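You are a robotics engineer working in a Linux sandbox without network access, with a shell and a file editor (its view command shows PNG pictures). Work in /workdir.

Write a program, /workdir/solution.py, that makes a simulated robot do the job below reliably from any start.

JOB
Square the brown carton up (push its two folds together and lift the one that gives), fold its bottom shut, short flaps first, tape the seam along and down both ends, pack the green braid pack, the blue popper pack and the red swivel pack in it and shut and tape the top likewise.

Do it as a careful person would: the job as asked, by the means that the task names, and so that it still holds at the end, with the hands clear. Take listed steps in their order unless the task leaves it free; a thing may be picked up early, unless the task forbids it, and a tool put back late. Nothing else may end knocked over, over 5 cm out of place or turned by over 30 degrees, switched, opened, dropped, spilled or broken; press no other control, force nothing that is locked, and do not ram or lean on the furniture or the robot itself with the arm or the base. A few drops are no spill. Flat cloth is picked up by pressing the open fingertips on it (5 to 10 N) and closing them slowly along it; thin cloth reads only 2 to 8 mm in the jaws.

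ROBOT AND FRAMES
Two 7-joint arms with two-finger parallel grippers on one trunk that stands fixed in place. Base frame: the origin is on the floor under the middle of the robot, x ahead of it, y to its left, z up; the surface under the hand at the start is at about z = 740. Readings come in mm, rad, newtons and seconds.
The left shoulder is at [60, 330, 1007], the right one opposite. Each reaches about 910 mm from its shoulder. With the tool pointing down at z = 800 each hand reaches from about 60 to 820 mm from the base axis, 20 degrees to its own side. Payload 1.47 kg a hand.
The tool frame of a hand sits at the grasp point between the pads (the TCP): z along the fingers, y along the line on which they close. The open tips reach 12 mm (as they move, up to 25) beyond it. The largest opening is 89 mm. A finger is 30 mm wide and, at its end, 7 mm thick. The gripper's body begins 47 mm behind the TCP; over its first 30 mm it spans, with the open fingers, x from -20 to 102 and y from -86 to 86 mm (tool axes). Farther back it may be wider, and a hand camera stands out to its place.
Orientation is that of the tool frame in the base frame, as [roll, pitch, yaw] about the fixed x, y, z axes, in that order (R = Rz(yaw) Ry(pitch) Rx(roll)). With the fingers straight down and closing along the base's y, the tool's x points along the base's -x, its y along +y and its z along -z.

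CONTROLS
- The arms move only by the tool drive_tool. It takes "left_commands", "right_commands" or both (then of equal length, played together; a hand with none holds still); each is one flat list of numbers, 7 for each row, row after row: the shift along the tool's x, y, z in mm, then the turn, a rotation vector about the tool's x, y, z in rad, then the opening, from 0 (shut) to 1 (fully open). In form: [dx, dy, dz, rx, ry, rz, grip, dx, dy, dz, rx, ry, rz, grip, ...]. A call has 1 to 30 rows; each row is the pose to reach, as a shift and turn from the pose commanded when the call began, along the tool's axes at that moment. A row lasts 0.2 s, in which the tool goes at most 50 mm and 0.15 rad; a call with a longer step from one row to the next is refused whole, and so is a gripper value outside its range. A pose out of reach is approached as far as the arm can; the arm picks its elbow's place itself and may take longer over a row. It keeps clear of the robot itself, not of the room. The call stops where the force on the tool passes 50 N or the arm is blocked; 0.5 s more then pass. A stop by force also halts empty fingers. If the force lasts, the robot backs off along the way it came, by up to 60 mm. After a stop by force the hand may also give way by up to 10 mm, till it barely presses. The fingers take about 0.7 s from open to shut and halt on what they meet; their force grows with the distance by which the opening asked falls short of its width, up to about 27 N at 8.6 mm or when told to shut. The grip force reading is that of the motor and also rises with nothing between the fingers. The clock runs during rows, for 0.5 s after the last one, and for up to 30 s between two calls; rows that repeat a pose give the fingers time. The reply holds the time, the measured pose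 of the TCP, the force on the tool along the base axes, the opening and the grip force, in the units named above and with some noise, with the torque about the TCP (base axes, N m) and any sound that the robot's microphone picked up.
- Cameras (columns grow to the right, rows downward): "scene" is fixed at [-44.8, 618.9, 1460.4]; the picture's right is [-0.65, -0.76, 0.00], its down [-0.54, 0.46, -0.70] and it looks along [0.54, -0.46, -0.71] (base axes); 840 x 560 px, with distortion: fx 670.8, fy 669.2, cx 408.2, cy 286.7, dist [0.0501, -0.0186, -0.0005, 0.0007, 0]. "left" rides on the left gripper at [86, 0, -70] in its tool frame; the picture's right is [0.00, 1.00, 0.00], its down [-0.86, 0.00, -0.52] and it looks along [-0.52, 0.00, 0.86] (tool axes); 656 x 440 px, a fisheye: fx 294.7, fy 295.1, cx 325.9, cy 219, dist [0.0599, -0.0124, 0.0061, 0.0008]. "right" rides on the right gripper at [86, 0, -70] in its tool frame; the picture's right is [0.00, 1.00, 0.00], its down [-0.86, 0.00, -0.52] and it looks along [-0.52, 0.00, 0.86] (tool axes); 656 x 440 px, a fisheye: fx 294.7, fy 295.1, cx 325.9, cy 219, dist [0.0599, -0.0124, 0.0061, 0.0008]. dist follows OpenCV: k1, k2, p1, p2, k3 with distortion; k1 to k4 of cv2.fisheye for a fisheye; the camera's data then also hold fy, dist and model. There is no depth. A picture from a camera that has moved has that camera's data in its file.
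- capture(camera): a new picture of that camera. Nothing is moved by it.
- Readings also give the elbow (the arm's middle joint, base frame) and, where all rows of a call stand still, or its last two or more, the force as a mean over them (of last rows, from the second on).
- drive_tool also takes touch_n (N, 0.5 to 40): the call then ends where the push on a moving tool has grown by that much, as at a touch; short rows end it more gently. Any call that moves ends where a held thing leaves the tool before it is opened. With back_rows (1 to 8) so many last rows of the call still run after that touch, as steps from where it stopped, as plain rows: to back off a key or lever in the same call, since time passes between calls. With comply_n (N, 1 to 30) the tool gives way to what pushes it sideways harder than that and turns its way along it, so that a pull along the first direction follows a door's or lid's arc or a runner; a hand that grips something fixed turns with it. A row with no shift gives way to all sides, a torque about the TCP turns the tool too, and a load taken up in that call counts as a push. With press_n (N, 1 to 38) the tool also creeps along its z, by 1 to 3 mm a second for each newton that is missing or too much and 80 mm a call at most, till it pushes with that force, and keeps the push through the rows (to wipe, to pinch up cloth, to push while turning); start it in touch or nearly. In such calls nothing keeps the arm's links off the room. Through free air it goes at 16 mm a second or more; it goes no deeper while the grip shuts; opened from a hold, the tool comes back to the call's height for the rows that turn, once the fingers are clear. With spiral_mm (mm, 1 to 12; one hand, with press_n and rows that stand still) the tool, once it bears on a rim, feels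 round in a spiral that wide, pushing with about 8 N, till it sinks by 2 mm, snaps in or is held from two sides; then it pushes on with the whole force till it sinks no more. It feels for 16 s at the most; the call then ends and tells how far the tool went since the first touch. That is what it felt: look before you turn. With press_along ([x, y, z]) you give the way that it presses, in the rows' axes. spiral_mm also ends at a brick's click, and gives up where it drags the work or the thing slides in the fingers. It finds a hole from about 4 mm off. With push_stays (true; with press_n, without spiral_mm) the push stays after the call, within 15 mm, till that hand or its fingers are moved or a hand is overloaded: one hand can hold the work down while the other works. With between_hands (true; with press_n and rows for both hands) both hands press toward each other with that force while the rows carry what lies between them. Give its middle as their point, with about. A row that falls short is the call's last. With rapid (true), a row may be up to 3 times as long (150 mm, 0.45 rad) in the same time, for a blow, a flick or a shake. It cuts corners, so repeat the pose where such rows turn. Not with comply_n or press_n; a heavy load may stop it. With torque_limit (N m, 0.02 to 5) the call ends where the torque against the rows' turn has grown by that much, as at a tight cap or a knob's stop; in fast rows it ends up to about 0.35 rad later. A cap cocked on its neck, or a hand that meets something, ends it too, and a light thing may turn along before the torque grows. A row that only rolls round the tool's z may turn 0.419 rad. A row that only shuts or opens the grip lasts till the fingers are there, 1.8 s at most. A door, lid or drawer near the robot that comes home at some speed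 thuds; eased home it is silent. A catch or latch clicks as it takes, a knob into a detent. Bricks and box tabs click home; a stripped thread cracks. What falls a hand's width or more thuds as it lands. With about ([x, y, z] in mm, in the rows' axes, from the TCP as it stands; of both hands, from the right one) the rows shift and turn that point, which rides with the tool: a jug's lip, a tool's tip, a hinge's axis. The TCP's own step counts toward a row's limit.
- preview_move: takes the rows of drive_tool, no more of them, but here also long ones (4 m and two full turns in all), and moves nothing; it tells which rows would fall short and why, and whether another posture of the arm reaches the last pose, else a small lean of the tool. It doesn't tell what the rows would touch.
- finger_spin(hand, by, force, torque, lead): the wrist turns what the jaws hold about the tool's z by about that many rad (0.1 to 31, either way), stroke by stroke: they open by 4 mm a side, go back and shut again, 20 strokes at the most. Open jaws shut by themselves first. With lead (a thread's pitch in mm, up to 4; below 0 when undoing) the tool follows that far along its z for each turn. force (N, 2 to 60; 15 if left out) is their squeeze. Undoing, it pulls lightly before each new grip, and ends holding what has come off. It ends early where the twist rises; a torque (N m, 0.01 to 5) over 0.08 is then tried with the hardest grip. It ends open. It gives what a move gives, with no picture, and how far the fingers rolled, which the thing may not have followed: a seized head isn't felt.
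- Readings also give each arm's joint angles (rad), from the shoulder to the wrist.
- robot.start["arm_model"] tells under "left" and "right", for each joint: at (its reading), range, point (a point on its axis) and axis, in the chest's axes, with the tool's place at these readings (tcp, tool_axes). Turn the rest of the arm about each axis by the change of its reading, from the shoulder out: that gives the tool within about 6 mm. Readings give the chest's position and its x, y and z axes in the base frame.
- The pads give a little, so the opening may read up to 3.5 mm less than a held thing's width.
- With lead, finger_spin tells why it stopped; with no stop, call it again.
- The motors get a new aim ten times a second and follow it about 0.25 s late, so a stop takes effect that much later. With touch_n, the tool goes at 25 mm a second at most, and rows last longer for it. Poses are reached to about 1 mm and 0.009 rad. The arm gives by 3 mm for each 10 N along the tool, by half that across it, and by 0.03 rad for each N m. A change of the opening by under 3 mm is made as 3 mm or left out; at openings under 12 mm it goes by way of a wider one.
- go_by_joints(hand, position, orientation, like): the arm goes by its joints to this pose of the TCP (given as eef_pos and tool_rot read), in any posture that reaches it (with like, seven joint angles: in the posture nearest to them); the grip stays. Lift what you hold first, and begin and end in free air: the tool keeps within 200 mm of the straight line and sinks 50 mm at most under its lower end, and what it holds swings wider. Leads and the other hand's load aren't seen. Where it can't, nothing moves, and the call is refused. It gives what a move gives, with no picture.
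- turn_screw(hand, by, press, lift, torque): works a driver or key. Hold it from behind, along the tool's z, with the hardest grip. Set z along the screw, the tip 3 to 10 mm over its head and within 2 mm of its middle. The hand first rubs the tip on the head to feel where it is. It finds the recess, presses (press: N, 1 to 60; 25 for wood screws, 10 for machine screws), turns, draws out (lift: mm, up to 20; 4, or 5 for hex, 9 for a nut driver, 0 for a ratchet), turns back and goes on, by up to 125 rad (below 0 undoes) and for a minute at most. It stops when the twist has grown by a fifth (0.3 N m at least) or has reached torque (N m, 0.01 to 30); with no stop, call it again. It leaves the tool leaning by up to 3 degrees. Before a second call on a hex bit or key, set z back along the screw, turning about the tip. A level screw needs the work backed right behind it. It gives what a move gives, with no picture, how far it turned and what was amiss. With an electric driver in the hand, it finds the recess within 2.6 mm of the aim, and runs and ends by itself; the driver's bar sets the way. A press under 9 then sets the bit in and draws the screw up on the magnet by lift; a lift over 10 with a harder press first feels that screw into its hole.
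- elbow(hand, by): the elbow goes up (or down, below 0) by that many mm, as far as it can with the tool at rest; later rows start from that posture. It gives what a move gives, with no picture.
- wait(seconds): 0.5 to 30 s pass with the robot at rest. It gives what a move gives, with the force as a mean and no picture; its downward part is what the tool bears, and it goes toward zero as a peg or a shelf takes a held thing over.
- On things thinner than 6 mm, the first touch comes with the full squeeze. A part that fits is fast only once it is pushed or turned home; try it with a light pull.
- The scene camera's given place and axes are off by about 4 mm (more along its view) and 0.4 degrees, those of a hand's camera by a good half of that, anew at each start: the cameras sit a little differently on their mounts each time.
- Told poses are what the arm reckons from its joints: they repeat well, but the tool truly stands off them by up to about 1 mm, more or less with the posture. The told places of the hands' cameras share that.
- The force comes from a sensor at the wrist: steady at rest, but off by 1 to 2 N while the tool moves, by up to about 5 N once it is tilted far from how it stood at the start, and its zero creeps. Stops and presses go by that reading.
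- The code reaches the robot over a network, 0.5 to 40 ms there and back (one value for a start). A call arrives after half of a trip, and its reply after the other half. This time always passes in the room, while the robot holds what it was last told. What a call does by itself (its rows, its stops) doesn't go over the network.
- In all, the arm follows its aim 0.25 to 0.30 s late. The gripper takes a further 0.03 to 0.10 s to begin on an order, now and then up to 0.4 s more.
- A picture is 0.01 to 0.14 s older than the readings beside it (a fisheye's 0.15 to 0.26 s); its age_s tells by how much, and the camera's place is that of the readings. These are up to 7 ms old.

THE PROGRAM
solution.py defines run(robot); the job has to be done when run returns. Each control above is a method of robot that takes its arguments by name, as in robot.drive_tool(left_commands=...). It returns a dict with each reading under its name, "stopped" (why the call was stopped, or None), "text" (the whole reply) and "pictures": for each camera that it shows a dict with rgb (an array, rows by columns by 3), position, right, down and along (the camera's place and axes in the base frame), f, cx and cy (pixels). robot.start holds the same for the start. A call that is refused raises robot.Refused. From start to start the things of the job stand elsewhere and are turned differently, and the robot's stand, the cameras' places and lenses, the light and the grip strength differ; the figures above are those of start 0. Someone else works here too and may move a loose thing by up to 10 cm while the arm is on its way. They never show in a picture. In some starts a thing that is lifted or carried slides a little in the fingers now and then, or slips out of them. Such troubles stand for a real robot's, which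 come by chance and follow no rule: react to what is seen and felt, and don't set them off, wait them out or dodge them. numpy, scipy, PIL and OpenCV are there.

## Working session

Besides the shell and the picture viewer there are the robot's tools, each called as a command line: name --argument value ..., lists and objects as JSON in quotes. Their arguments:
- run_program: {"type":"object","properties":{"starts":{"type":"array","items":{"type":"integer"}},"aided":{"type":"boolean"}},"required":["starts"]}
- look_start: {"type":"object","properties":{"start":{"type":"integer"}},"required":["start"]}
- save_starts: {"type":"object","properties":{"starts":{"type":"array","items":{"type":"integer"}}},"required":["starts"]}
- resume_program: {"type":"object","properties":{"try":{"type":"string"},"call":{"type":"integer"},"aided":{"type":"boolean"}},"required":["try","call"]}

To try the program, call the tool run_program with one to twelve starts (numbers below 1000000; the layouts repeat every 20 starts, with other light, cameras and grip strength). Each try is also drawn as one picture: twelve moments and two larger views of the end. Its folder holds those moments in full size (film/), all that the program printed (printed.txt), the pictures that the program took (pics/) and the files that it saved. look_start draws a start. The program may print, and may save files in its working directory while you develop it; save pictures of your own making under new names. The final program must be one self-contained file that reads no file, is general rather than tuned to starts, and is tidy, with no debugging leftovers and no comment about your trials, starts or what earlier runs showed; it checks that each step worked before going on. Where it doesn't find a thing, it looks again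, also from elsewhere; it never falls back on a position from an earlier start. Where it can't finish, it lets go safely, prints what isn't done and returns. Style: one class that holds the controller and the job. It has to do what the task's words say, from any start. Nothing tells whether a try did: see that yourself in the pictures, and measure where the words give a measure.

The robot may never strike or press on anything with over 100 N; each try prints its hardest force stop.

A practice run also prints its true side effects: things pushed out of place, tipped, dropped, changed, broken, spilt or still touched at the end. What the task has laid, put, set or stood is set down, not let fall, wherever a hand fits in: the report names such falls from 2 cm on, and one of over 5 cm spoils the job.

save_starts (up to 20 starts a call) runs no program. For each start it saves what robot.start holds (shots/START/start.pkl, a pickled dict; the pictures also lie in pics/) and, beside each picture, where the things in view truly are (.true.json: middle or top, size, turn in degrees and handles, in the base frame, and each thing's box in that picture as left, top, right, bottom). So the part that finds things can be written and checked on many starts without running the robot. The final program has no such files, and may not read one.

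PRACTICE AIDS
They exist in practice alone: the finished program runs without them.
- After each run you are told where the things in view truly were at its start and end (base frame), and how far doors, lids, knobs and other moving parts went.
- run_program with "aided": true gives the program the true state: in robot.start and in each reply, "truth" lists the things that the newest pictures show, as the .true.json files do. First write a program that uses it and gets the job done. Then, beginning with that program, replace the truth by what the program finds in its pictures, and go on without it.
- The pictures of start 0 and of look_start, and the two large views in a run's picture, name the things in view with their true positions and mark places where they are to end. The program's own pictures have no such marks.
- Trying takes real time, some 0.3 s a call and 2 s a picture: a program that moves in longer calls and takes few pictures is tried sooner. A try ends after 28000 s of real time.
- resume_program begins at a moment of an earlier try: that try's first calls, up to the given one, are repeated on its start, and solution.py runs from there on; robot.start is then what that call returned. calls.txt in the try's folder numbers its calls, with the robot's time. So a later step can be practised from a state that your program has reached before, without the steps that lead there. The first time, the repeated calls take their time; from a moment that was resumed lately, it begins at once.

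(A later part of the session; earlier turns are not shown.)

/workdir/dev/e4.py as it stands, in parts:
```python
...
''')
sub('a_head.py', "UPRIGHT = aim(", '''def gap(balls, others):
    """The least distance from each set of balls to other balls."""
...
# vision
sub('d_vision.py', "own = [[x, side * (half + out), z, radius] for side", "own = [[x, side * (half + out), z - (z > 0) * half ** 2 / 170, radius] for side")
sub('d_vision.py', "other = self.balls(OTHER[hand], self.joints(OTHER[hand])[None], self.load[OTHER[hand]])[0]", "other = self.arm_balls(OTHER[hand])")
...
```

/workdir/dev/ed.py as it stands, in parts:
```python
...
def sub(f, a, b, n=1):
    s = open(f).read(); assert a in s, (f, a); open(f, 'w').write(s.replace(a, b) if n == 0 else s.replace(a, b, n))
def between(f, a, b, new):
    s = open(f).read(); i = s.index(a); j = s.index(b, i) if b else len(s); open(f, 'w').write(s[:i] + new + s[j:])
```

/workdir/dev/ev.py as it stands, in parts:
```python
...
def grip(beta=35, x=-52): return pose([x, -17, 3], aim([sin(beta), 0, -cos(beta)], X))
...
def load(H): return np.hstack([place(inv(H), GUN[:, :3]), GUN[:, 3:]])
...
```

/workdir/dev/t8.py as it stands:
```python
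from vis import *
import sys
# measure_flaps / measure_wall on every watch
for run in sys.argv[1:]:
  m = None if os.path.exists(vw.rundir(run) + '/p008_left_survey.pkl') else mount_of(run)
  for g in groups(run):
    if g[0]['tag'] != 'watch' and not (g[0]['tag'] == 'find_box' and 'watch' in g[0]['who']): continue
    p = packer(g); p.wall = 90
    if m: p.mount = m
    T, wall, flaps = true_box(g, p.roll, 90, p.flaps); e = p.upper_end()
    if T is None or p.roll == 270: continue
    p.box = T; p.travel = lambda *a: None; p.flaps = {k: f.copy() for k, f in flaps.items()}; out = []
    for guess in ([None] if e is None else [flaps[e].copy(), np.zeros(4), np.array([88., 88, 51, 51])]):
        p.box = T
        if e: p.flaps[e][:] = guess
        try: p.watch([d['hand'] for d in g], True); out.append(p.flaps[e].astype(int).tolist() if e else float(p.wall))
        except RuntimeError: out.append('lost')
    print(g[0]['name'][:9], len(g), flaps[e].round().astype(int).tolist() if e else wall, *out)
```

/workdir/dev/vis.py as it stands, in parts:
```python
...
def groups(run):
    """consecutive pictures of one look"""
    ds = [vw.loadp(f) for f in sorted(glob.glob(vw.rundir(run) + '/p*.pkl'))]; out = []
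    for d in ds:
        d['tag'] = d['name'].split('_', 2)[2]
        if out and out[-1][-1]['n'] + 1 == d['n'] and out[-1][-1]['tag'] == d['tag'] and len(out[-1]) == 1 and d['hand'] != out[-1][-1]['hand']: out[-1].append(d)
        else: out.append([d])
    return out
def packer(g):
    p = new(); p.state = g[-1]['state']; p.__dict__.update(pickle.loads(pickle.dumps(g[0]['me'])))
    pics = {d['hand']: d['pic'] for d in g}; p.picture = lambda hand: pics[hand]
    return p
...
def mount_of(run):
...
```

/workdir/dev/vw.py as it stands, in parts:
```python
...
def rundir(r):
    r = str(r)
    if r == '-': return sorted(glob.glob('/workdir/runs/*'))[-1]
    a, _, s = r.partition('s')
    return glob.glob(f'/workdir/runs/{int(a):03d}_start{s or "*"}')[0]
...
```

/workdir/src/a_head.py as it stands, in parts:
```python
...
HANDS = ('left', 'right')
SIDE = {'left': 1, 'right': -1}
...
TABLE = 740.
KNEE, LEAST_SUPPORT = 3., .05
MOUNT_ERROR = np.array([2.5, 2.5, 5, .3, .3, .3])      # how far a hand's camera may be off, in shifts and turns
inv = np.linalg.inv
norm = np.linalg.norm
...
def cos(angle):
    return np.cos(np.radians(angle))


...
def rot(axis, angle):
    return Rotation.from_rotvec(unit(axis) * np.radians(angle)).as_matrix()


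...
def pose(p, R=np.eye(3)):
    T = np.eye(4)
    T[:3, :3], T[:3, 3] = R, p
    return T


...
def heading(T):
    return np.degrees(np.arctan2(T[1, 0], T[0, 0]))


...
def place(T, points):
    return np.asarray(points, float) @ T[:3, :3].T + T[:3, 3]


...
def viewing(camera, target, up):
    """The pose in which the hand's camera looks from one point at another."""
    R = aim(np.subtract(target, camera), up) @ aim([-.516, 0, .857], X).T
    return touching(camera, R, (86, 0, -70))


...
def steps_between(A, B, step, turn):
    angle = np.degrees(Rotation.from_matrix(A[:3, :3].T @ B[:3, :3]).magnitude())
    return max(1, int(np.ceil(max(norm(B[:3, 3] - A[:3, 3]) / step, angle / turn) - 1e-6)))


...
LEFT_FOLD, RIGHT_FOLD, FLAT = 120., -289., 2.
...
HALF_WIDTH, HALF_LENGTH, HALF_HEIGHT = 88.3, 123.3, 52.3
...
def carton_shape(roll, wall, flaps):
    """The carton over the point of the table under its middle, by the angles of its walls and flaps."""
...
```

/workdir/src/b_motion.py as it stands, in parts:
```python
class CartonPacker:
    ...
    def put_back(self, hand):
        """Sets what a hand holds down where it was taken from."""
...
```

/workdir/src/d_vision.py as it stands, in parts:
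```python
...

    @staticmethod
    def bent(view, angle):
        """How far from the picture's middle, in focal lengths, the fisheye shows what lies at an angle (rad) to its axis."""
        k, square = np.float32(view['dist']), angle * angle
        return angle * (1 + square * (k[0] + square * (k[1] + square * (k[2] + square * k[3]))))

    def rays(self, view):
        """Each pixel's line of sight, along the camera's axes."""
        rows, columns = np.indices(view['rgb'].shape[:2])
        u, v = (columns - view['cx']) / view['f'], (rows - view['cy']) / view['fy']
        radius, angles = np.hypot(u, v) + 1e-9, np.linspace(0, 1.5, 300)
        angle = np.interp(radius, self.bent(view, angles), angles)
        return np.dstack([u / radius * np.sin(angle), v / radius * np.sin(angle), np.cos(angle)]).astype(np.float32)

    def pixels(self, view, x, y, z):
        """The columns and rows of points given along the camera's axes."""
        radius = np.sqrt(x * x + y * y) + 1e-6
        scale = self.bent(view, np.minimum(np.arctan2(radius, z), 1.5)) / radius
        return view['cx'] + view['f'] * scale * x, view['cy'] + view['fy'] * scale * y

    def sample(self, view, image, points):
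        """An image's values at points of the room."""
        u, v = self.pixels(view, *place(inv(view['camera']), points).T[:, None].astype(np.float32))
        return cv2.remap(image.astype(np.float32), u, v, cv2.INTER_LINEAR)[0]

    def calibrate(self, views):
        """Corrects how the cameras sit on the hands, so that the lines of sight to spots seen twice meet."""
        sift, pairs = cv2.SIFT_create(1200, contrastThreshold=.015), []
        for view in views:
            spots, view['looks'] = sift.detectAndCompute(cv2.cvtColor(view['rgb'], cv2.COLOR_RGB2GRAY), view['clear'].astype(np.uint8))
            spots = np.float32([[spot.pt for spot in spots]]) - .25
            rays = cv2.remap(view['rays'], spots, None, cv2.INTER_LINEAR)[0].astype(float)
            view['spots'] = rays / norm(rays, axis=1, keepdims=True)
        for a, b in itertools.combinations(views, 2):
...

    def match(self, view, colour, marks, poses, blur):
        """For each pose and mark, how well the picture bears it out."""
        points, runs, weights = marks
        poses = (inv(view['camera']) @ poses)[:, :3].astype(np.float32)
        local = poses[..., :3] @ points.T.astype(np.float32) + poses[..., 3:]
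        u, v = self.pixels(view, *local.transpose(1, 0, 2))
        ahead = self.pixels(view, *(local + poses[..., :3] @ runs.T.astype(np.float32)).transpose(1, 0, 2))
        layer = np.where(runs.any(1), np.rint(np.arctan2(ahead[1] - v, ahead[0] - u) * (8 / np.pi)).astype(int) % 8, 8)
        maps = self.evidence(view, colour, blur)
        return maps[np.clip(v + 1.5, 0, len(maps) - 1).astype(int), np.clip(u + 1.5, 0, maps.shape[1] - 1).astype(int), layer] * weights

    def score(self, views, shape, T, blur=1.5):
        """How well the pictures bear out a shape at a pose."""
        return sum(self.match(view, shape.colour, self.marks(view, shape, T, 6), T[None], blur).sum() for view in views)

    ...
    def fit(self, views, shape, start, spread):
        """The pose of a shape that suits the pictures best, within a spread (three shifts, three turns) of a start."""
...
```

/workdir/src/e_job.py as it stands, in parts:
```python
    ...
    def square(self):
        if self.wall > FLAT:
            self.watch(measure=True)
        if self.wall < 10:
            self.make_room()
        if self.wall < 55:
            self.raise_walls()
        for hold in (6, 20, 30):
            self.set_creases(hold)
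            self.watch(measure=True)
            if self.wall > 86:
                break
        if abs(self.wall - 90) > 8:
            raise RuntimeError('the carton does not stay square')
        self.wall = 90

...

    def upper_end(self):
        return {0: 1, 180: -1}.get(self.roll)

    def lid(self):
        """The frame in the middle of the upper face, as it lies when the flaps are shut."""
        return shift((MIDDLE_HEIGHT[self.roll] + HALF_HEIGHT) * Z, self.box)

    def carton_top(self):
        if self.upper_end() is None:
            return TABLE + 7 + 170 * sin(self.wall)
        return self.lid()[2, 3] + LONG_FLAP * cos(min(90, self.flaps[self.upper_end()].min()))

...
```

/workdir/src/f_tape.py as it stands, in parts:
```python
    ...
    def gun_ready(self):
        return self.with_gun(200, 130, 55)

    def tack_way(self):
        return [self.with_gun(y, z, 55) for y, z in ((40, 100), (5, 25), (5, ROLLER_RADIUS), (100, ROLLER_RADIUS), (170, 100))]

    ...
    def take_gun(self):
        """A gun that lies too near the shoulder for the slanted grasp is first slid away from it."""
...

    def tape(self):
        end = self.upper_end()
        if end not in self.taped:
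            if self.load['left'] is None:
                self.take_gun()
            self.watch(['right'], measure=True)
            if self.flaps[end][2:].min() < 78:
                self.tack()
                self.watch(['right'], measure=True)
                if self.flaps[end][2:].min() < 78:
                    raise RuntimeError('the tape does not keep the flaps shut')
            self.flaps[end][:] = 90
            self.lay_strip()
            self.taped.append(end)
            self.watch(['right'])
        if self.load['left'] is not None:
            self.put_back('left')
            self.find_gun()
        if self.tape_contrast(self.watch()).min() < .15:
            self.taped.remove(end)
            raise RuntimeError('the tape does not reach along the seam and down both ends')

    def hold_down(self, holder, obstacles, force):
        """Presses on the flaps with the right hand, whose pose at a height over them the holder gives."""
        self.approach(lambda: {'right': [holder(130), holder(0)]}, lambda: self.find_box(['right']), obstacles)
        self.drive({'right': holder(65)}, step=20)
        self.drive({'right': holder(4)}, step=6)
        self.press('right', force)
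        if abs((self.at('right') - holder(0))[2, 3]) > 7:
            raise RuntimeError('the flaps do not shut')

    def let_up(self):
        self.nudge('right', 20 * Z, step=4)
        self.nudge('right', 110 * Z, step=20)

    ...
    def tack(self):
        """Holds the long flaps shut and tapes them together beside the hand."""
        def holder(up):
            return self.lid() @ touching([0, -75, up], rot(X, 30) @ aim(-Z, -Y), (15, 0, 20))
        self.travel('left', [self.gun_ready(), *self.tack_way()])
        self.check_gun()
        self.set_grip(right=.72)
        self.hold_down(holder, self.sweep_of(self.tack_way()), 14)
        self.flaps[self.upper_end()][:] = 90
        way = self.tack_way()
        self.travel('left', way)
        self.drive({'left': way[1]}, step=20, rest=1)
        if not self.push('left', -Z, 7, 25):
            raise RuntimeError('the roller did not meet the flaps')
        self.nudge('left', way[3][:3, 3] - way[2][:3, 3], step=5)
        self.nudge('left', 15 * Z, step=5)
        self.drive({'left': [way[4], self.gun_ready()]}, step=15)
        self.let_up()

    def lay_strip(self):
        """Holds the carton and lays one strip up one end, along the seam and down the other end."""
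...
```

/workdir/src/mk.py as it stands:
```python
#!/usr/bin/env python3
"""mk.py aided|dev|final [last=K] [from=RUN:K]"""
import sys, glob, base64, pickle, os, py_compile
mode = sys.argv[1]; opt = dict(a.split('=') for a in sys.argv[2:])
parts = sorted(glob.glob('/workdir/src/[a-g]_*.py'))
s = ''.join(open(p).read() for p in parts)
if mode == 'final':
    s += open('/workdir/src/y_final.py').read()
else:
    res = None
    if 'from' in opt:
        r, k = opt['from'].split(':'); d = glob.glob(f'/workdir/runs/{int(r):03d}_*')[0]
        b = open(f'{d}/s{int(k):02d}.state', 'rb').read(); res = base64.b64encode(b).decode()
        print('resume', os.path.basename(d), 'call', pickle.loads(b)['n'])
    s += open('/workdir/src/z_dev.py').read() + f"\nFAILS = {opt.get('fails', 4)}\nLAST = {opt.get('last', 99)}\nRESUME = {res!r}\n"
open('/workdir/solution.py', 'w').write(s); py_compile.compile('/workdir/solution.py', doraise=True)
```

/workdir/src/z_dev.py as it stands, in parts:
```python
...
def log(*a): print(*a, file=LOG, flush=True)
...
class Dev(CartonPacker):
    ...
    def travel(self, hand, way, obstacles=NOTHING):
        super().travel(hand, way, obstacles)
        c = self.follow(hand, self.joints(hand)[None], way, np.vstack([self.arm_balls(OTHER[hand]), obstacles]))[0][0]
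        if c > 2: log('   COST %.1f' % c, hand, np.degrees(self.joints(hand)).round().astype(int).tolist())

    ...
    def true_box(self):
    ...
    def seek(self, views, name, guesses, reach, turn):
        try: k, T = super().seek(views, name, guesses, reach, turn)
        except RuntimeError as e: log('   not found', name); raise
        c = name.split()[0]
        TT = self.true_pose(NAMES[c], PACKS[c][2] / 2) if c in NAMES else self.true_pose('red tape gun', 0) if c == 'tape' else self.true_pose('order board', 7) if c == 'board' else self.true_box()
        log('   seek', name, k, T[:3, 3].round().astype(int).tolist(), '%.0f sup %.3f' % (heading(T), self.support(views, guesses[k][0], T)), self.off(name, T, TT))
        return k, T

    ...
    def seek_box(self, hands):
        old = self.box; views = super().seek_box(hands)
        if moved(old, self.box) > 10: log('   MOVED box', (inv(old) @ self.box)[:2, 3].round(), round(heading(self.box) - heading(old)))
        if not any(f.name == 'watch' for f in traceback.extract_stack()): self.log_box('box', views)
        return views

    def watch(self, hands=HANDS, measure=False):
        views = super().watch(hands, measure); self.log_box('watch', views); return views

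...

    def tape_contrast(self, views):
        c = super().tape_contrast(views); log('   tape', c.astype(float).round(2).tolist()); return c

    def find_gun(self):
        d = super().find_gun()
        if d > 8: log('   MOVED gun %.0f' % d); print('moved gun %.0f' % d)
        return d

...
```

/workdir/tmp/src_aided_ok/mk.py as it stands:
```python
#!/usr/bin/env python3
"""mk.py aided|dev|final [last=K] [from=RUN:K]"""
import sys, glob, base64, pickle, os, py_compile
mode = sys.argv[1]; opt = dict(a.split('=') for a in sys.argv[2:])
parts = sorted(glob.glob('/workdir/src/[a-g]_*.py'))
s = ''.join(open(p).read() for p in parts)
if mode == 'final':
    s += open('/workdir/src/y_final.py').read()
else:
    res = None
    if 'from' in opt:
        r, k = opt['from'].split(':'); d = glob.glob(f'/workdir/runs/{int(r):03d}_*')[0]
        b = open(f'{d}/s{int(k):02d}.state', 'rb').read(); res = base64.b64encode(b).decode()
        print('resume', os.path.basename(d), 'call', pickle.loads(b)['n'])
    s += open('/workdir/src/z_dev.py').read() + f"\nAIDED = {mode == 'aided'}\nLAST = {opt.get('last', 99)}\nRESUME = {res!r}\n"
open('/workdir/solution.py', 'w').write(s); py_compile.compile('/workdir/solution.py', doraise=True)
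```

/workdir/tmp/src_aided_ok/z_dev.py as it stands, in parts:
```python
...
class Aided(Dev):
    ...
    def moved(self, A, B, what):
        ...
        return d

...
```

View /workdir/tmp/a.png

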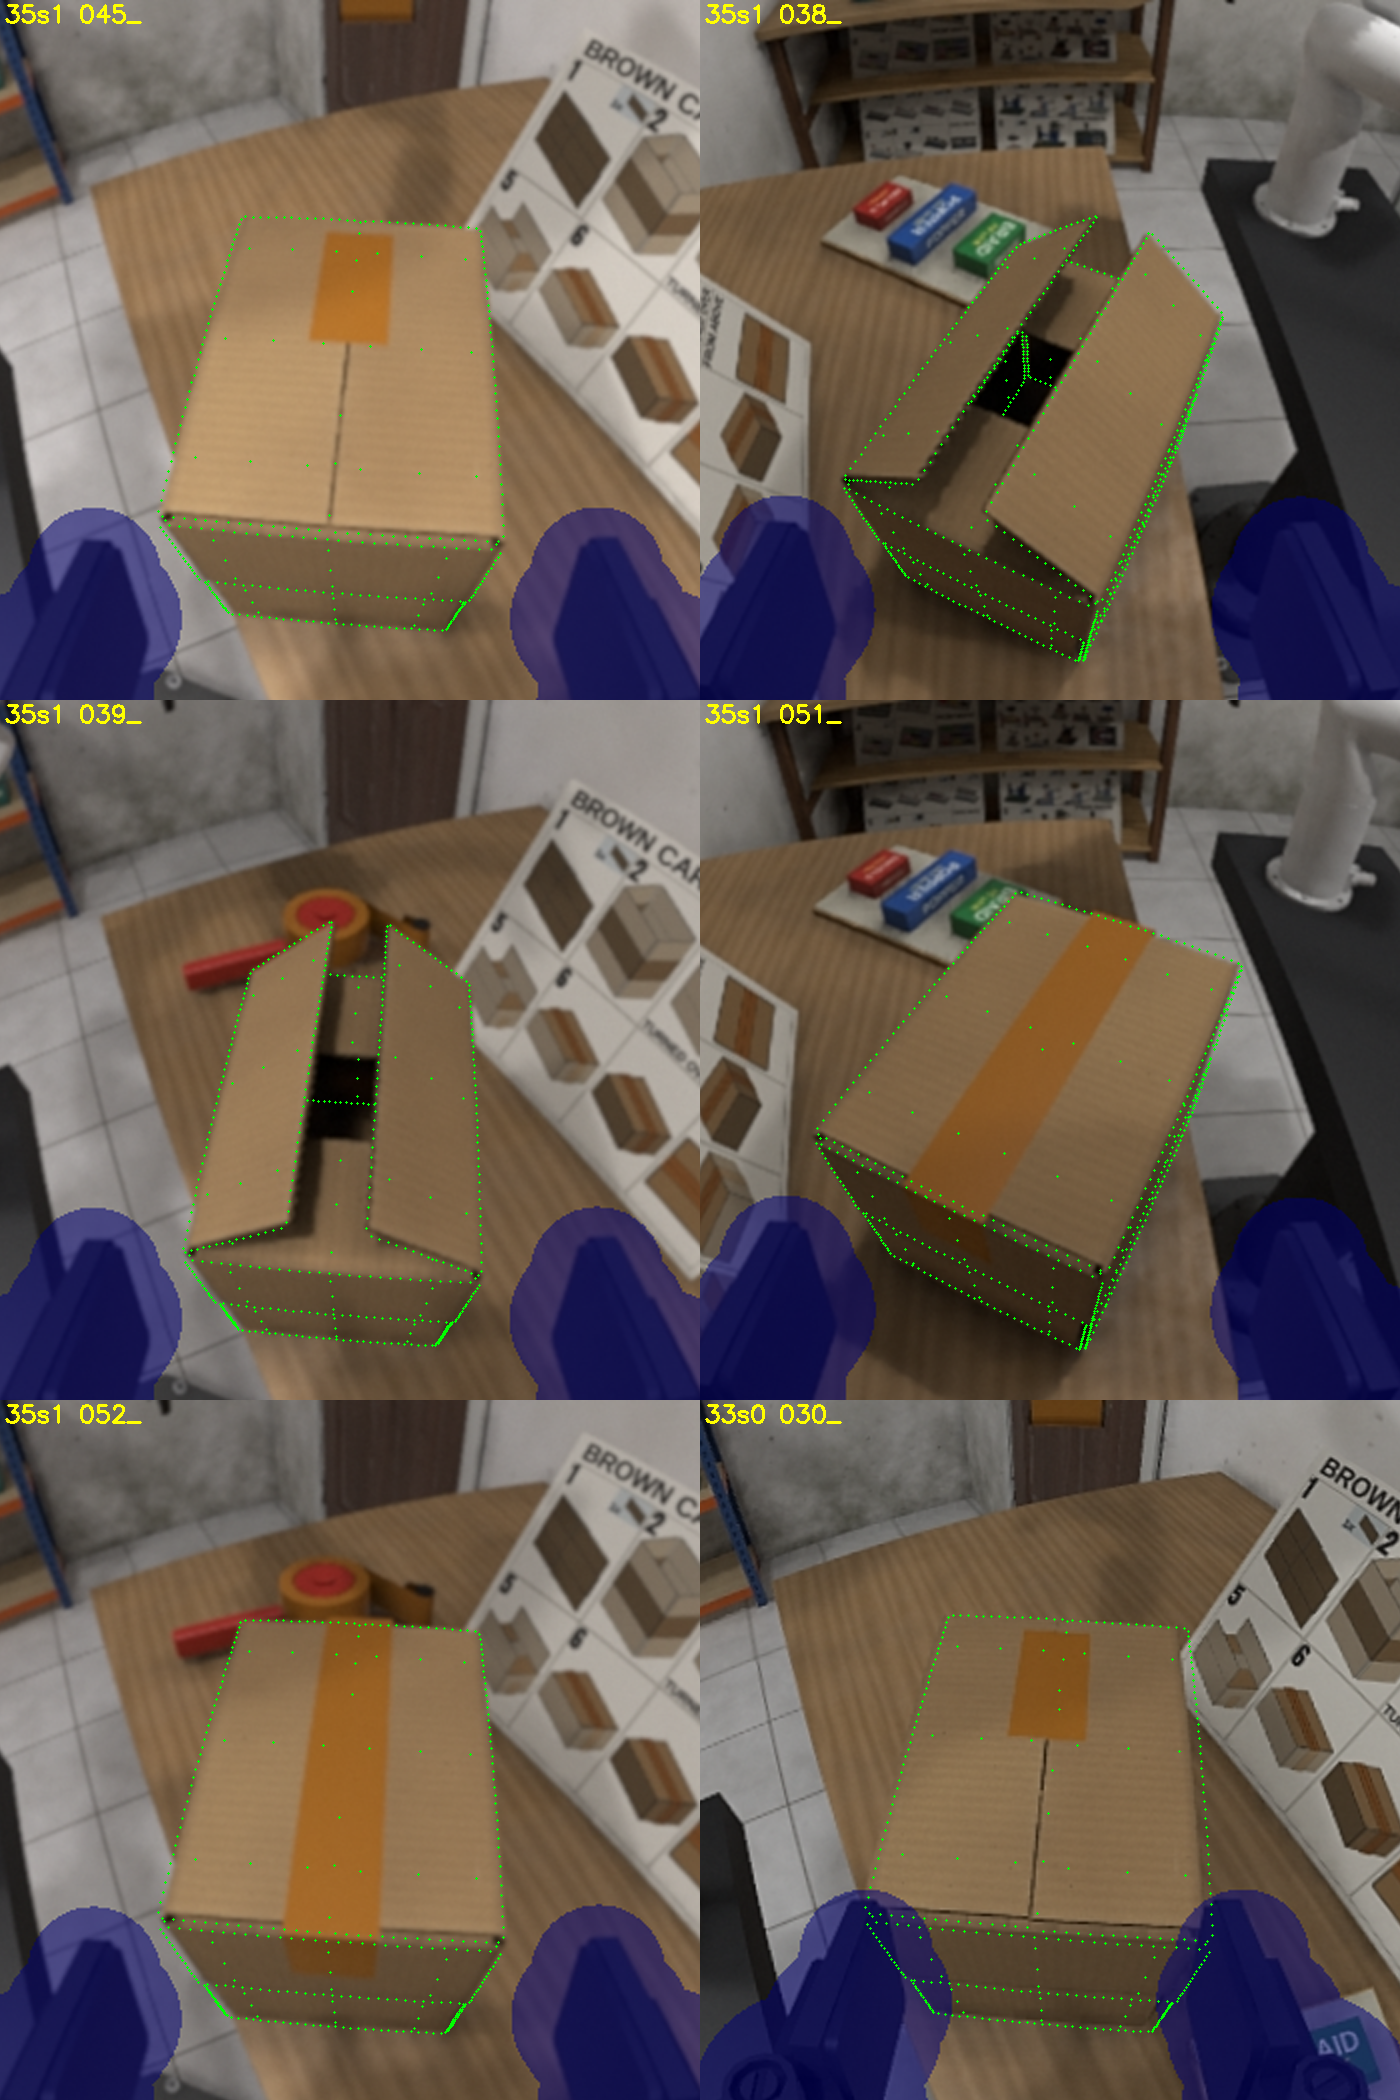

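```bash
cd /workdir/dev; cat ed.py; cat > e5.py <<'EOF'
from ed import *
between('d_vision.py', "    def watch(self, hands=HANDS, measure=False):", "    def tape_contrast(", '''    def watch(self, hands=HANDS, measure=None):
        """Looks at the carton from over its ends and may take a measure of it. Gives the pictures."""
        middle = np.append(self.box[:2, 3], self.carton_top())
        for hand in hands:
            turn, self.grip[hand] = rot(Z, heading(self.box)), 1
            sight = viewing(middle + turn @ [-30, 220 * SIDE[hand], 270], middle - 110 * Z, Z)
            if steps_between(self.aimed[hand], sight, 25, 6) > 1:
                self.travel(hand, [sight])
        views = self.seek_box(hands)
        if measure:
            measure(views)
            self.box = self.fit(views, carton_shape(self.roll, self.wall, self.flaps), self.box, (8, 8, 0, 0, 0, 2))
        return views

    def measure_wall(self, views):
        guesses = [(wall, self.box @ pose(85 * (cos(wall) - cos(self.wall)) * Y)) for wall in np.arange(max(self.wall - 20, FLAT), self.wall + 20)]
        self.wall, self.box = max(guesses, key=lambda guess: self.score(views, carton_shape(90, guess[0], self.flaps), guess[1]))

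    def measure_flaps(self, views):
        """Measures the upper end's untaped long flaps and, while these stand open, its short ones."""
        flaps = self.flaps[self.upper_end()]
        for k, most in ((2, 66), (3, 66), (0, 90), (1, 90)):
            if k > 1 or flaps[2:].max() < 25:
                scores, expected = {}, flaps[k]
                for angle in range(0, most + 1, 3):
                    flaps[k] = angle
                    scores[angle] = self.score(views, carton_shape(self.roll, 90, self.flaps), self.box, 2) - min(abs(angle - expected), 30) / 3
                flaps[k] = max(scores, key=scores.get)

    def measure_lid(self, views):
        """Tells whether the folded long flaps lie shut or have sprung up."""
        end, angles = self.upper_end(), (45, 51, 57, 90)
        guesses = [(carton_shape(self.roll, 90, {**self.flaps, end: [90, 90, angle, angle]}), self.box) for angle in angles]
        best, self.box = self.seek(views, 'carton', guesses, (20, 20), 5)
        self.flaps[end][2:] = angles[best]

''')
s = open('/workdir/src/e_job.py').read()
a, b = s.split('def upper_end')
a = a.replace('self.watch(measure=True)', 'self.watch(measure=self.measure_wall)'); b = b.replace('self.watch(measure=True)', 'self.watch(measure=self.measure_flaps)')
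open('/workdir/src/e_job.py', 'w').write(a + 'def upper_end' + b)
s = open('/workdir/src/f_tape.py').read().replace("self.watch(['right'], measure=True)", "self.watch(['right'], self.measure_lid)")
open('/workdir/src/f_tape.py', 'w').write(s)
sub('z_dev.py', 'measure=False', 'measure=None')
EOF
python3 e5.py; cd ../src; ./mk.py dev fails=2; cd ../dev; cat > t9.py <<'EOF'
from vis import *
import sys
for run in sys.argv[1:]:
  m = None if os.path.exists(vw.rundir(run) + '/p008_left_survey.pkl') else mount_of(run)
  for g in groups(run):
    if g[0]['tag'] != 'watch' and not (g[0]['tag'] == 'find_box' and 'watch' in g[0]['who']): continue
    p = packer(g); p.wall = 90
    if m: p.mount = m
    T, wall, flaps = true_box(g, p.roll, 90, p.flaps); e = p.upper_end()
    if T is None or e is None or flaps[e][2:].min() < 40: continue
    p.travel = lambda *a: None; p.flaps = {k: f.copy() for k, f in flaps.items()}; out = []
    for guess in (51, 90):
        p.box = T; p.flaps[e][2:] = guess
        sc = p.score; got = []
        def spy(views, shape, T, blur=1.5):
            s = sc(views, shape, T, blur); got.append(round(float(s))); return s
        p.score = spy
        try: p.watch(['right'], p.measure_lid); out.append((int(p.flaps[e][2]), got[3:7], round(moved(p.box, T), 1)))
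        except RuntimeError: out.append('lost')
        p.score = sc
    print(g[0]['name'][:9], len(g), flaps[e].round().astype(int).tolist(), *out)
EOF
python3 t9.py 35s1 33s5 33s0
```

```text
import os
os.chdir('/workdir/src')
def sub(f, a, b, n=1):
    s = open(f).read(); assert a in s, (f, a); open(f, 'w').write(s.replace(a, b) if n == 0 else s.replace(a, b, n))
def between(f, a, b, new):
    s = open(f).read(); i = s.index(a); j = s.index(b, i) if b else len(s); open(f, 'w').write(s[:i] + new + s[j:])
35s1 025_ 2 [89, 88, 53, 51] (51, [417, 435, 348, 274], np.float64(0.4)) (51, [417, 439, 344, 276], np.float64(0.4))
35s1 034_ 2 [88, 88, 53, 52] (51, [407, 456, 391, 264], np.float64(1.3)) (45, [420, 358, 376, 315], np.float64(50.5))
35s1 038_ 2 [87, 87, 52, 52] (51, [340, 497, 380, 323], np.float64(1.6)) (51, [341, 497, 378, 325], np.float64(1.7))
35s1 045_ 1 [90, 90, 90, 90] (51, [368, 372, 361, 371], np.float64(2.1)) (51, [368, 375, 364, 371], np.float64(1.9))
35s1 048_ 1 [90, 90, 90, 90] (51, [364, 419, 390, 397], np.float64(4.5)) (51, [366, 421, 393, 400], np.float64(4.6))
35s1 051_ 2 [90, 90, 90, 90] (51, [369, 417, 398, 401], np.float64(3.6)) (51, [371, 419, 398, 402], np.float64(3.7))
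33s5 019_ 2 [89, 89, 53, 51] (51, [299, 373, 288, 219], np.float64(2.4)) (51, [303, 374, 289, 219], np.float64(2.3))
33s5 023_ 2 [88, 87, 52, 50] (51, [244, 341, 303, 208], np.float64(2.3)) (90, [209, 196, 218, 273], np.float64(209.1))
33s5 030_ 1 [90, 90, 90, 90] (90, [253, 271, 252, 281], np.float64(2.5)) (90, [258, 272, 256, 283], np.float64(1.9))
33s5 033_ 1 [90, 90, 90, 90] (51, [279, 338, 303, 321], np.float64(3.1)) (51, [281, 338, 305, 324], np.float64(2.9))
33s5 036_ 2 [90, 90, 90, 90] (51, [295, 332, 305, 306], np.float64(3.9)) (51, [295, 332, 309, 309], np.float64(4.0))
33s0 019_ 2 [89, 89, 53, 51] (51, [297, 374, 273, 176], np.float64(2.7)) (45, [282, 251, 226, 233], np.float64(81.7))
33s0 023_ 2 [88, 88, 52, 50] (51, [245, 385, 276, 240], np.float64(2.4)) (51, [249, 388, 276, 244], np.float64(2.2))
33s0 030_ 1 [90, 90, 90, 90] (90, [277, 272, 271, 283], np.float64(2.9)) (90, [281, 273, 274, 287], np.float64(2.9))
33s0 033_ 1 [90, 90, 90, 90] (51, [272, 329, 298, 297], np.float64(6.5)) (51, [273, 331, 301, 297], np.float64(6.6))
33s0 036_ 2 [90, 90, 90, 90] (51, [297, 322, 313, 311], np.float64(2.8)) (51, [299, 328, 314, 313], np.float64(2.8))
```

```bash
cd /workdir/dev; cat > e6.py <<'EOF'
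from ed import *
between('d_vision.py', "    def measure_lid(", "    def find_gun(", '''    def tape_contrast(self, view, y, z=0):
        """How much more orange than the card beside them both sides of the seam are, at a place on the lid or an end wall."""
        points = [[x * side, y + step * (z == 0), z + step * (z < 0)]
                  for xs in ((5, 11), (42, 50)) for side in (-1, 1) for x in xs for step in range(-6, 7, 2)]
        tints = self.sample(view, view['tint'] @ [1, 0, -1], place(self.lid(), points)).reshape(2, 2, -1)
        return np.median(tints[0], 1).min() - np.median(tints[1])

''')
between('f_tape.py', "    def tape(self):", "    def hold_down(", '''    def is_tacked(self):
        view, = self.watch(['right'])
        tacked = min(self.tape_contrast(view, y) for y in (30, 50, 70)) > LEAST_CONTRAST
        self.flaps[self.upper_end()][2:] = 90 if tacked else 51
        return tacked

    def is_taped(self):
        places = ((0, 0), (50, 0), (100, 0), (HALF_LENGTH, -24))
        return min(self.tape_contrast(view, SIDE[view['hand']] * y, z) for view in self.watch() for y, z in places) > LEAST_CONTRAST

    def tape(self):
        end = self.upper_end()
        if end not in self.taped:
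            if self.load['left'] is None:
                self.take_gun()
            if not self.is_tacked():
                self.tack()
                if not self.is_tacked():
                    raise RuntimeError('the tape does not keep the flaps shut')
            self.lay_strip()
            self.taped.append(end)
            self.watch(['right'])
        if self.load['left'] is not None:
            self.put_back('left')
            self.find_gun()
        if not self.is_taped():
            self.taped.remove(end)
            raise RuntimeError('the tape does not reach along the seam and down both ends')

''')
sub('f_tape.py', "        self.flaps[self.upper_end()][:] = 90\n        way = self.tack_way()", "        way = self.tack_way()")
sub('f_tape.py', "self.gun_ready()]}, step=15)\n        self.let_up()", "self.gun_ready()]}, step=15)\n        self.let_up()\n        self.flaps[self.upper_end()][:] = 90")
sub('a_head.py', "KNEE, LEAST_SUPPORT = 3., .05", "KNEE, LEAST_SUPPORT, LEAST_CONTRAST = 3., .05, .15")
between('z_dev.py', "    def tape_contrast(", "    def find_gun(", '''    def tape_contrast(self, view, y, z=0):
        c = super().tape_contrast(view, y, z); self.cs = getattr(self, 'cs', []) + [round(float(c), 2)]; return c

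    def is_tacked(self):
        self.cs = []; r = super().is_tacked(); log('   tape', self.cs, r); return r

    def is_taped(self):
        self.cs = []; r = super().is_taped(); log('   tape', self.cs, r); return r

''')
EOF
python3 e6.py; cd ../src; ./mk.py dev fails=2; cd ../dev; cat > t9.py <<'EOF'
from vis import *
import sys
for run in sys.argv[1:]:
  m = None if os.path.exists(vw.rundir(run) + '/p008_left_survey.pkl') else mount_of(run)
  for g in groups(run):
    if g[0]['tag'] != 'watch' and not (g[0]['tag'] == 'find_box' and 'watch' in g[0]['who']): continue
    p = packer(g); p.wall = 90
    if m: p.mount = m
    T, wall, flaps = true_box(g, p.roll, 90, p.flaps); e = p.upper_end()
    if T is None or e is None or flaps[e][2:].min() < 40: continue
    p.travel = lambda *a: None; p.flaps = {k: f.copy() for k, f in flaps.items()}; out = []
    p.box = T; views = p.watch([d['hand'] for d in g])
    print(g[0]['name'][:9], len(g), flaps[e].round().astype(int).tolist(), [round(float(p.tape_contrast(views[-1], y)), 2) for y in (30, 50, 70)], [round(float(p.tape_contrast(v, SIDE[v['hand']] * y, z)), 2) for v in views for y, z in ((0, 0), (50, 0), (100, 0), (HALF_LENGTH, -24))])
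EOF
python3 t9.py 35s1 33s5 33s0
```

```text
35s1 025_ 2 [89, 88, 53, 51] [-0.02, -0.02, -0.02] [-0.29, -0.01, -0.01, 0.0, -0.04, -0.02, 0.02, -0.0]
35s1 034_ 2 [88, 88, 53, 52] [-0.02, -0.01, -0.01] [-0.16, -0.01, -0.01, 0.0, -0.0, -0.01, 0.01, -0.0]
35s1 038_ 2 [87, 87, 52, 52] [-0.01, -0.02, -0.01] [-0.22, -0.02, 0.0, 0.01, -0.07, -0.02, 0.0, 0.0]
35s1 045_ 1 [90, 90, 90, 90] [0.8, 0.79, 0.8] [0.24, -0.02, -0.01, 0.0]
35s1 048_ 1 [90, 90, 90, 90] [0.8, 0.82, 0.82] [0.8, 0.77, 0.74, 0.63]
35s1 051_ 2 [90, 90, 90, 90] [0.79, 0.8, 0.79] [0.62, 0.57, 0.51, 0.59, 0.79, 0.78, 0.75, 0.66]
33s5 019_ 2 [89, 89, 53, 51] [-0.02, -0.02, -0.02] [-0.38, 0.01, 0.26, -0.27, -0.15, -0.01, 0.29, 0.27]
33s5 023_ 2 [88, 87, 52, 50] [0.11, -0.01, 0.0] [-0.26, -0.0, 0.02, 0.27, -0.0, -0.01, 0.01, -0.0]
33s5 030_ 1 [90, 90, 90, 90] [0.84, 0.84, 0.85] [0.29, -0.03, -0.01, 0.01]
33s5 033_ 1 [90, 90, 90, 90] [0.83, 0.83, 0.83] [0.82, 0.79, 0.77, 0.63]
33s5 036_ 2 [90, 90, 90, 90] [0.8, 0.82, 0.82] [0.58, 0.52, 0.53, 0.33, 0.81, 0.79, 0.77, 0.63]
33s0 019_ 2 [89, 89, 53, 51] [-0.03, -0.03, -0.02] [-0.17, -0.02, 0.25, 0.29, -0.09, -0.01, 0.14, 0.26]
33s0 023_ 2 [88, 88, 52, 50] [-0.01, -0.02, -0.01] [-0.06, -0.0, -0.0, 0.28, -0.03, -0.02, -0.01, -0.0]
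33s0 030_ 1 [90, 90, 90, 90] [0.8, 0.8, 0.81] [0.21, -0.02, -0.01, 0.0]
33s0 033_ 1 [90, 90, 90, 90] [0.79, 0.79, 0.78] [0.78, 0.77, 0.75, 0.63]
33s0 036_ 2 [90, 90, 90, 90] [0.78, 0.79, 0.79] [0.63, 0.57, 0.55, 0.49, 0.77, 0.77, 0.76, 0.62]
```

```bash
cd /workdir/src; sed -i 's/LEAST_CONTRAST = 3., .05, .15/LEAST_CONTRAST = 3., .05, .2/' a_head.py; ./mk.py dev fails=2
```

```text
(no output)
```

run_program --starts '[3,14]' --aided true

```text
start 3: the program ran to its end; ended at 476 s after 281 calls; force stops 0; side effects: none; picture: runs/036_start3/film.png
truly, at the start (base frame, mm): brown carton middle [447.0, 178.0, 742.0], turned -91.0 degrees; green braid pack middle [384.0, -213.0, 769.0], turned 87.0 degrees; brown carton inside top [403.0, 179.0, 828.0], turned -91.0 degrees; blue popper pack middle [473.0, -218.0, 770.0], turned 87.0 degrees; red swivel pack middle [563.0, -223.0, 767.0], turned 87.0 degrees; brown carton left wall middle [448.0, 213.0, 749.0], turned to 2.0 degrees (shut 90.0, open 0.0); brown carton left bottom flap middle [358.0, 215.0, 749.0], turned to 0.0 degrees (shut 90.0, open 0.0); brown carton front bottom flap middle [354.0, 180.0, 742.0], turned to 0.0 degrees (shut 90.0, open 0.0); brown carton left top flap middle [538.0, 210.0, 749.0], turned to 0.0 degrees (shut 90.0, open 0.0); brown carton front top flap middle [541.0, 175.0, 742.0], turned to 0.0 degrees (shut 90.0, open 0.0); brown carton back bottom flap middle [349.0, 10.0, 752.0], turned to 0.0 degrees (shut 90.0, open 0.0); order board middle [473.0, -218.0, 747.0], turned 87.0 degrees; brown carton back wall middle [443.0, 8.0, 752.0], turned to 178.0 degrees (shut 90.0, open 0.0); carton leaflet middle [688.0, 110.0, 873.0], turned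 -88.0 degrees; red tape gun middle [442.0, 426.0, 769.0], turned 8.0 degrees; brown carton back top flap middle [537.0, 5.0, 752.0], turned to 0.0 degrees (shut 90.0, open 0.0)
truly, at the end (base frame, mm): brown carton middle [355.0, 107.0, 876.0], turned -89.0 degrees; green braid pack middle [384.0, -213.0, 769.0], turned 87.0 degrees; brown carton inside top [441.0, 109.0, 921.0], turned -89.0 degrees; blue popper pack middle [473.0, -218.0, 770.0], turned 87.0 degrees; red swivel pack middle [563.0, -223.0, 767.0], turned 87.0 degrees; brown carton left bottom flap middle [438.0, 184.0, 924.0], turned to 88.9 degrees (shut 90.0, open 0.0); brown carton right bottom flap middle [445.0, 27.0, 924.0], turned to 88.9 degrees (shut 90.0, open 0.0); brown carton front bottom flap middle [389.0, 108.0, 953.0], turned to 52.8 degrees (shut 90.0, open 0.0); brown carton left wall middle [439.0, 228.0, 876.0], turned to 87.8 degrees (shut 90.0, open 0.0); brown carton right wall middle [444.0, -16.0, 876.0], turned to 87.8 degrees (shut 90.0, open 0.0); brown carton back bottom flap middle [494.0, 104.0, 953.0], turned to 53.2 degrees (shut 90.0, open 0.0); brown carton left top flap middle [439.0, 228.0, 787.0], turned to 0.0 degrees (shut 90.0, open 0.0); brown carton right top flap middle [444.0, -16.0, 787.0], turned to -0.0 degrees (shut 90.0, open 0.0); red tape gun middle [442.0, 426.0, 769.0], turned 8.0 degrees; brown carton front top flap middle [355.0, 107.0, 783.0], turned to -0.0 degrees (shut 90.0, open 0.0); order board middle [473.0, -218.0, 747.0], turned 87.0 degrees
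truly, parts that move: brown carton left wall turns from 90 (shut) to 0 (open) degrees: 2 at the start, 2 to 133.8 on the way, 87.8 at the end; brown carton left bottom flap turns from 90 (shut) to 0 (open) degrees: 0 at the start, 0 to 123 on the way, 88.9 at the end; brown carton front bottom flap turns from 90 (shut) to 0 (open) degrees: 0 at the start, -2.2 to 89.7 on the way, 52.8 at the end; brown carton left top flap turns from 90 (shut) to 0 (open) degrees: 0 at the start, 0 to 0 on the way, 0 at the end; brown carton front top flap turns from 90 (shut) to 0 (open) degrees: 0 at the start, -0.7 to 3.6 on the way, -0 at the end; brown carton back bottom flap turns from 90 (shut) to 0 (open) degrees: 0 at the start, 0 to 90.3 on the way, 53.2 at the end; brown carton back wall turns from 90 (shut) to 0 (open) degrees: 178 at the start, 46.2 to 178 on the way, 92.2 at the end; brown carton back top flap turns from 90 (shut) to 0 (open) degrees: 0 at the start, 0 to 3 on the way, 2.2 at the end
FAILED folding the bottom call 190 the long flaps spring back too far
FAILED folding the bottom call 237 the long flaps spring back too far
FAILED folding the bottom call 281 the long flaps spring back too far
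STOPPED

start 14: the program ran to its end; ended at 343 s after 210 calls; force stops 0; side effects: none; picture: runs/036_start14/film.png
truly, at the start (base frame, mm): brown carton middle [615.0, 285.0, 742.0], turned -90.0 degrees; green braid pack middle [609.0, -109.0, 769.0], turned -8.0 degrees; brown carton inside top [570.0, 285.0, 828.0], turned -90.0 degrees; blue popper pack middle [597.0, -198.0, 770.0], turned -8.0 degrees; red swivel pack middle [585.0, -287.0, 767.0], turned -8.0 degrees; brown carton front bottom flap middle [521.0, 285.0, 742.0], turned to 0.0 degrees (shut 90.0, open 0.0); brown carton left bottom flap middle [525.0, 320.0, 749.0], turned to 0.0 degrees (shut 90.0, open 0.0); brown carton back bottom flap middle [521.0, 115.0, 752.0], turned to 0.0 degrees (shut 90.0, open 0.0); brown carton left wall middle [615.0, 320.0, 749.0], turned to 2.0 degrees (shut 90.0, open 0.0); brown carton right bottom flap middle [525.0, 80.0, 745.0], turned to -0.0 degrees (shut 90.0, open 0.0); brown carton back wall middle [615.0, 115.0, 752.0], turned to 178.0 degrees (shut 90.0, open 0.0); order board middle [597.0, -198.0, 747.0], turned -8.0 degrees; brown carton left top flap middle [705.0, 320.0, 749.0], turned to 0.0 degrees (shut 90.0, open 0.0); brown carton front top flap middle [709.0, 285.0, 742.0], turned to 0.0 degrees (shut 90.0, open 0.0); brown carton back top flap middle [709.0, 115.0, 752.0], turned to 0.0 degrees (shut 90.0, open 0.0); red tape gun middle [625.0, 550.0, 769.0], turned 10.0 degrees
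truly, at the end (base frame, mm): brown carton middle [472.0, 152.0, 876.0], turned -89.0 degrees; green braid pack middle [609.0, -109.0, 769.0], turned -8.0 degrees; brown carton inside top [559.0, 154.0, 921.0], turned -89.0 degrees; blue popper pack middle [597.0, -198.0, 770.0], turned -8.0 degrees; red swivel pack middle [585.0, -287.0, 767.0], turned -8.0 degrees; brown carton left bottom flap middle [556.0, 230.0, 924.0], turned to 88.6 degrees (shut 90.0, open 0.0); brown carton front bottom flap middle [506.0, 152.0, 955.0], turned to 50.3 degrees (shut 90.0, open 0.0); brown carton left wall middle [557.0, 273.0, 876.0], turned to 88.4 degrees (shut 90.0, open 0.0); brown carton back bottom flap middle [612.0, 150.0, 953.0], turned to 53.2 degrees (shut 90.0, open 0.0); brown carton right bottom flap middle [562.0, 73.0, 924.0], turned to 88.7 degrees (shut 90.0, open 0.0); brown carton right wall middle [562.0, 29.0, 876.0], turned to 88.4 degrees (shut 90.0, open 0.0); brown carton left top flap middle [557.0, 273.0, 787.0], turned to -0.0 degrees (shut 90.0, open 0.0)
truly, parts that move: brown carton front bottom flap turns from 90 (shut) to 0 (open) degrees: 0 at the start, -1.1 to 86.8 on the way, 50.3 at the end; brown carton left bottom flap turns from 90 (shut) to 0 (open) degrees: 0 at the start, 0 to 122.9 on the way, 88.6 at the end; brown carton back bottom flap turns from 90 (shut) to 0 (open) degrees: 0 at the start, 0 to 90.3 on the way, 53.2 at the end; brown carton left wall turns from 90 (shut) to 0 (open) degrees: 2 at the start, 2 to 134.5 on the way, 88.4 at the end; brown carton right bottom flap turns from 90 (shut) to 0 (open) degrees: -0 at the start, -0 to 120.9 on the way, 88.7 at the end; brown carton back wall turns from 90 (shut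) to 0 (open) degrees: 178 at the start, 45.5 to 178 on the way, 91.6 at the end; brown carton left top flap turns from 90 (shut) to 0 (open) degrees: 0 at the start, 0 to 0 on the way, -0 at the end; brown carton front top flap turns from 90 (shut) to 0 (open) degrees: 0 at the start, -0.4 to 4.6 on the way, 0.1 at the end
FAILED turning it for the tape call 168 the left arm finds no way
FAILED turning it for the tape call 191 the left arm finds no way
FAILED turning it for the tape call 210 the left arm finds no way
STOPPED
```

```bash
cd /workdir/dev; ./sm 36 'FAILED|VISBAD|MOVED|COST|NOROUTE|SWINGFAIL|not found|tape \[|watch|route' 170 | head -90
```

```text
#### 036_start14
   route right 0 4 [-67, -52, 60, 100, 20, 91, 63] [49, -65, -6, 154, -48, 57, 59] 0.0s
   watch [617, 176] -0.1 w90  sup 0.184 err 1.4 -0.1 0.0 -0.1 
   route left 0 4 [-47, 20, 23, 91, 50, 92, -114] [-39, 11, 20, 110, 45, 59, 39] 0.0s
   route right 0 4 [25, 10, -12, 105, 72, 62, -104] [73, 18, -55, 111, 68, 41, 57] 0.0s
   watch [563, 151] -0.1 w90 [0, 0, 0, 0] sup 0.157 err 0.8 -0.0 0.0 -1.1 
   watch [564, 151] 0.2 w90 [0, 0, 3, 0] sup 0.160 err 1.2 -0.3 0.0 -0.8 
   watch [564, 151] 0.0 w90 [72, 72, 3, 0] sup 0.172 err 1.7 1.0 0.0 0.0 
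   route left 0 4 [-38, 5, 9, 94, 57, 103, -109] [-31, 47, 51, 45, 0, 95, 7] 0.0s
   watch [558, 151] 1.4 w90 [88, 88, 51, 51] sup 0.159 err -0.5 0.3 0.0 0.4 
FAILED turning it for the tape the left arm finds no way
   route left 0 3 [-103, 30, 93, 103, 32, 81, -97] [-28, -61, 13, 152, 33, 46, -30] 0.0s
FAILED turning it for the tape the left arm finds no way
FAILED turning it for the tape the left arm finds no way
#### 036_start3
   MOVED box [ 1. 15.] 0
   route left 0 2 [-121, 21, 138, 127, -14, 70, 23] [-73, 20, 111, 117, -20, 71, 45] 0.0s
   route left 0 4 [-70, 21, 111, 112, -20, 76, 46] [-79, -25, 43, 130, 65, 110, -129] 0.0s
   watch [449, 80] -1.2 w90  sup 0.168 err 2.2 -0.9 0.0 -0.2 <w89 0,0,0,0 [447, 83, 742] -1/0>
   route left 0 4 [-73, -23, 38, 131, 64, 107, -127] [-50, -29, 30, 145, 62, 69, 30] 0.0s
   route right 0 4 [7, -28, -3, 143, 67, 67, -107] [-36, -41, 46, 149, 79, 59, 48] 0.0s
   watch [444, 107] 0.1 w90 [0, 0, 0, 0] sup 0.161 err -0.2 -0.8 0.0 0.1 
   watch [445, 107] 0.0 w90 [0, 0, 0, 0] sup 0.162 err -0.1 -0.7 0.0 0.0 
   watch [444, 105] -0.8 w90 [72, 72, 0, 0] sup 0.174 err -0.6 -0.9 0.0 -0.8 
   route right 0 4 [-9, -29, 12, 129, 68, 78, -96] [-54, -38, 88, 96, 27, 70, 34] 0.0s
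   route left 0 4 [-25, -19, -6, 119, 55, 104, -110] [-71, 26, 81, 94, 10, 77, 6] 0.0s
   route left 0 4 [-99, 21, 112, 115, 16, 66, 8] [-85, -28, 39, 123, 65, 121, -124] 0.1s
   watch [439, 105] 0.8 w90 [88, 88, 21, 51] sup 0.181 err 0.7 -0.4 0.0 -0.2 
FAILED folding the bottom the long flaps spring back too far
   route right 0 2 [-35, -74, 37, 146, 49, 56, -17] [-47, -55, 36, 122, 44, 74, -14] 0.0s
   watch [439, 105] 0.6 w90 [88, 88, 18, 51] sup 0.175 err 0.6 -0.6 0.0 -0.4 
   watch [440, 104] 0.9 w90 [88, 88, 21, 54] sup 0.175 err -0.5 -0.8 0.0 -0.1 
FAILED folding the bottom the long flaps spring back too far
   watch [441, 105] 0.7 w90 [88, 88, 18, 51] sup 0.177 err -0.0 -0.7 0.0 -0.3 
   watch [442, 105] 0.9 w90 [88, 88, 21, 54] sup 0.179 err -0.2 -0.7 0.0 -0.1 
FAILED folding the bottom the long flaps spring back too far
```

```bash
cd /workdir/dev; cat > e7.py <<'EOF'
from ed import *
between('d_vision.py', "    @staticmethod\n    def marks(", "    def match(", '''    @staticmethod
    def in_sight(points, faces, camera):
        """Which points no face hides."""
        normals = np.cross(faces[:, 1], faces[:, 2])
        into = inv(np.stack([faces[:, 1], faces[:, 2], normals / norm(normals, axis=1, keepdims=True)], 2))
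        near, far = np.einsum('fij,fj->fi', into, camera - faces[:, 0]), np.einsum('fij,pfj->pfi', into, points[:, None] - faces[:, 0])
        behind = far[..., 2] * np.sign(near[:, 2]) < -1.5
        through = near[:, :2] + (far[..., :2] - near[:, :2]) * (near[:, 2] / np.where(behind, near[:, 2] - far[..., 2], 1))[..., None]
        return ~(behind & (np.abs(through - .5) < .501).all(2)).any(1)

    def marks(self, view, shape, T, spacing):
        """Points on the edges and faces that a shape shows to the camera: their places, directions (none on faces) and weights."""
        edges, faces, camera = np.array(shape.edges, float), np.array(shape.faces, float), place(inv(T), view['camera'][:3, 3])
        lengths = norm(edges[:, 1] - edges[:, 0], axis=1)
        counts = np.ceil(lengths / spacing).astype(int)
        owner, share = np.repeat(np.arange(len(edges)), counts), np.concatenate([(np.arange(n) + .5) / n for n in counts])
        runs = (edges[:, 1] - edges[:, 0])[owner]
        points = edges[owner, 0] + share[:, None] * runs
        seen = self.in_sight(points, faces, camera)
        points, runs, owner = points[seen], runs[seen] / lengths[owner[seen], None], owner[seen]
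        sights = (points - camera) / norm(points - camera, axis=1, keepdims=True)
        across = np.cross(runs, sights) + 1e-9
        weights = (lengths / counts)[owner] * norm(across, axis=1)
        across, scale = across / norm(across, axis=1, keepdims=True), norm(camera)
        overlap = np.exp((sights @ sights.T - 1) * (scale / spacing) ** 2 - (across @ sights.T * scale / 4) ** 2) * (across @ across.T) ** 8
        weights = weights / np.maximum(overlap @ weights / (2.5 * spacing), 1)      # edges that show as one line count once
        patches = np.array(list(itertools.product([1], (.15, .5, .85), (.15, .5, .85)))) @ faces
        areas = np.abs(((patches - camera) * np.cross(faces[:, 1], faces[:, 2])[:, None]).sum(2)) / norm(patches - camera, axis=2)
        seen = self.in_sight(np.vstack(patches), faces, camera)
        patches, areas = np.vstack(patches)[seen], (areas.ravel() * lengths.sum() / areas.sum() / 5)[seen]
        return np.vstack([points, patches]), np.vstack([runs, 0 * patches]), np.append(weights, areas)

''')
EOF
python3 e7.py; cd ../src; ./mk.py dev fails=2; cd ../dev; sed -i 's/p.watch(\[d\[.hand.\] for d in g\], True)/p.watch([d["hand"] for d in g], p.measure_flaps if e else p.measure_wall)/; s/if T is None or p.roll == 270: continue/if T is None or p.roll == 270 or (e and flaps[e][2:].min() > 80): continue/' t8.py; time python3 t8.py 36s3 36s14 35s1 33s0
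```

```text
Still running in the background as job /tmp/bash_jobs.1000/bb2770c5e699 (pid 5702).
```

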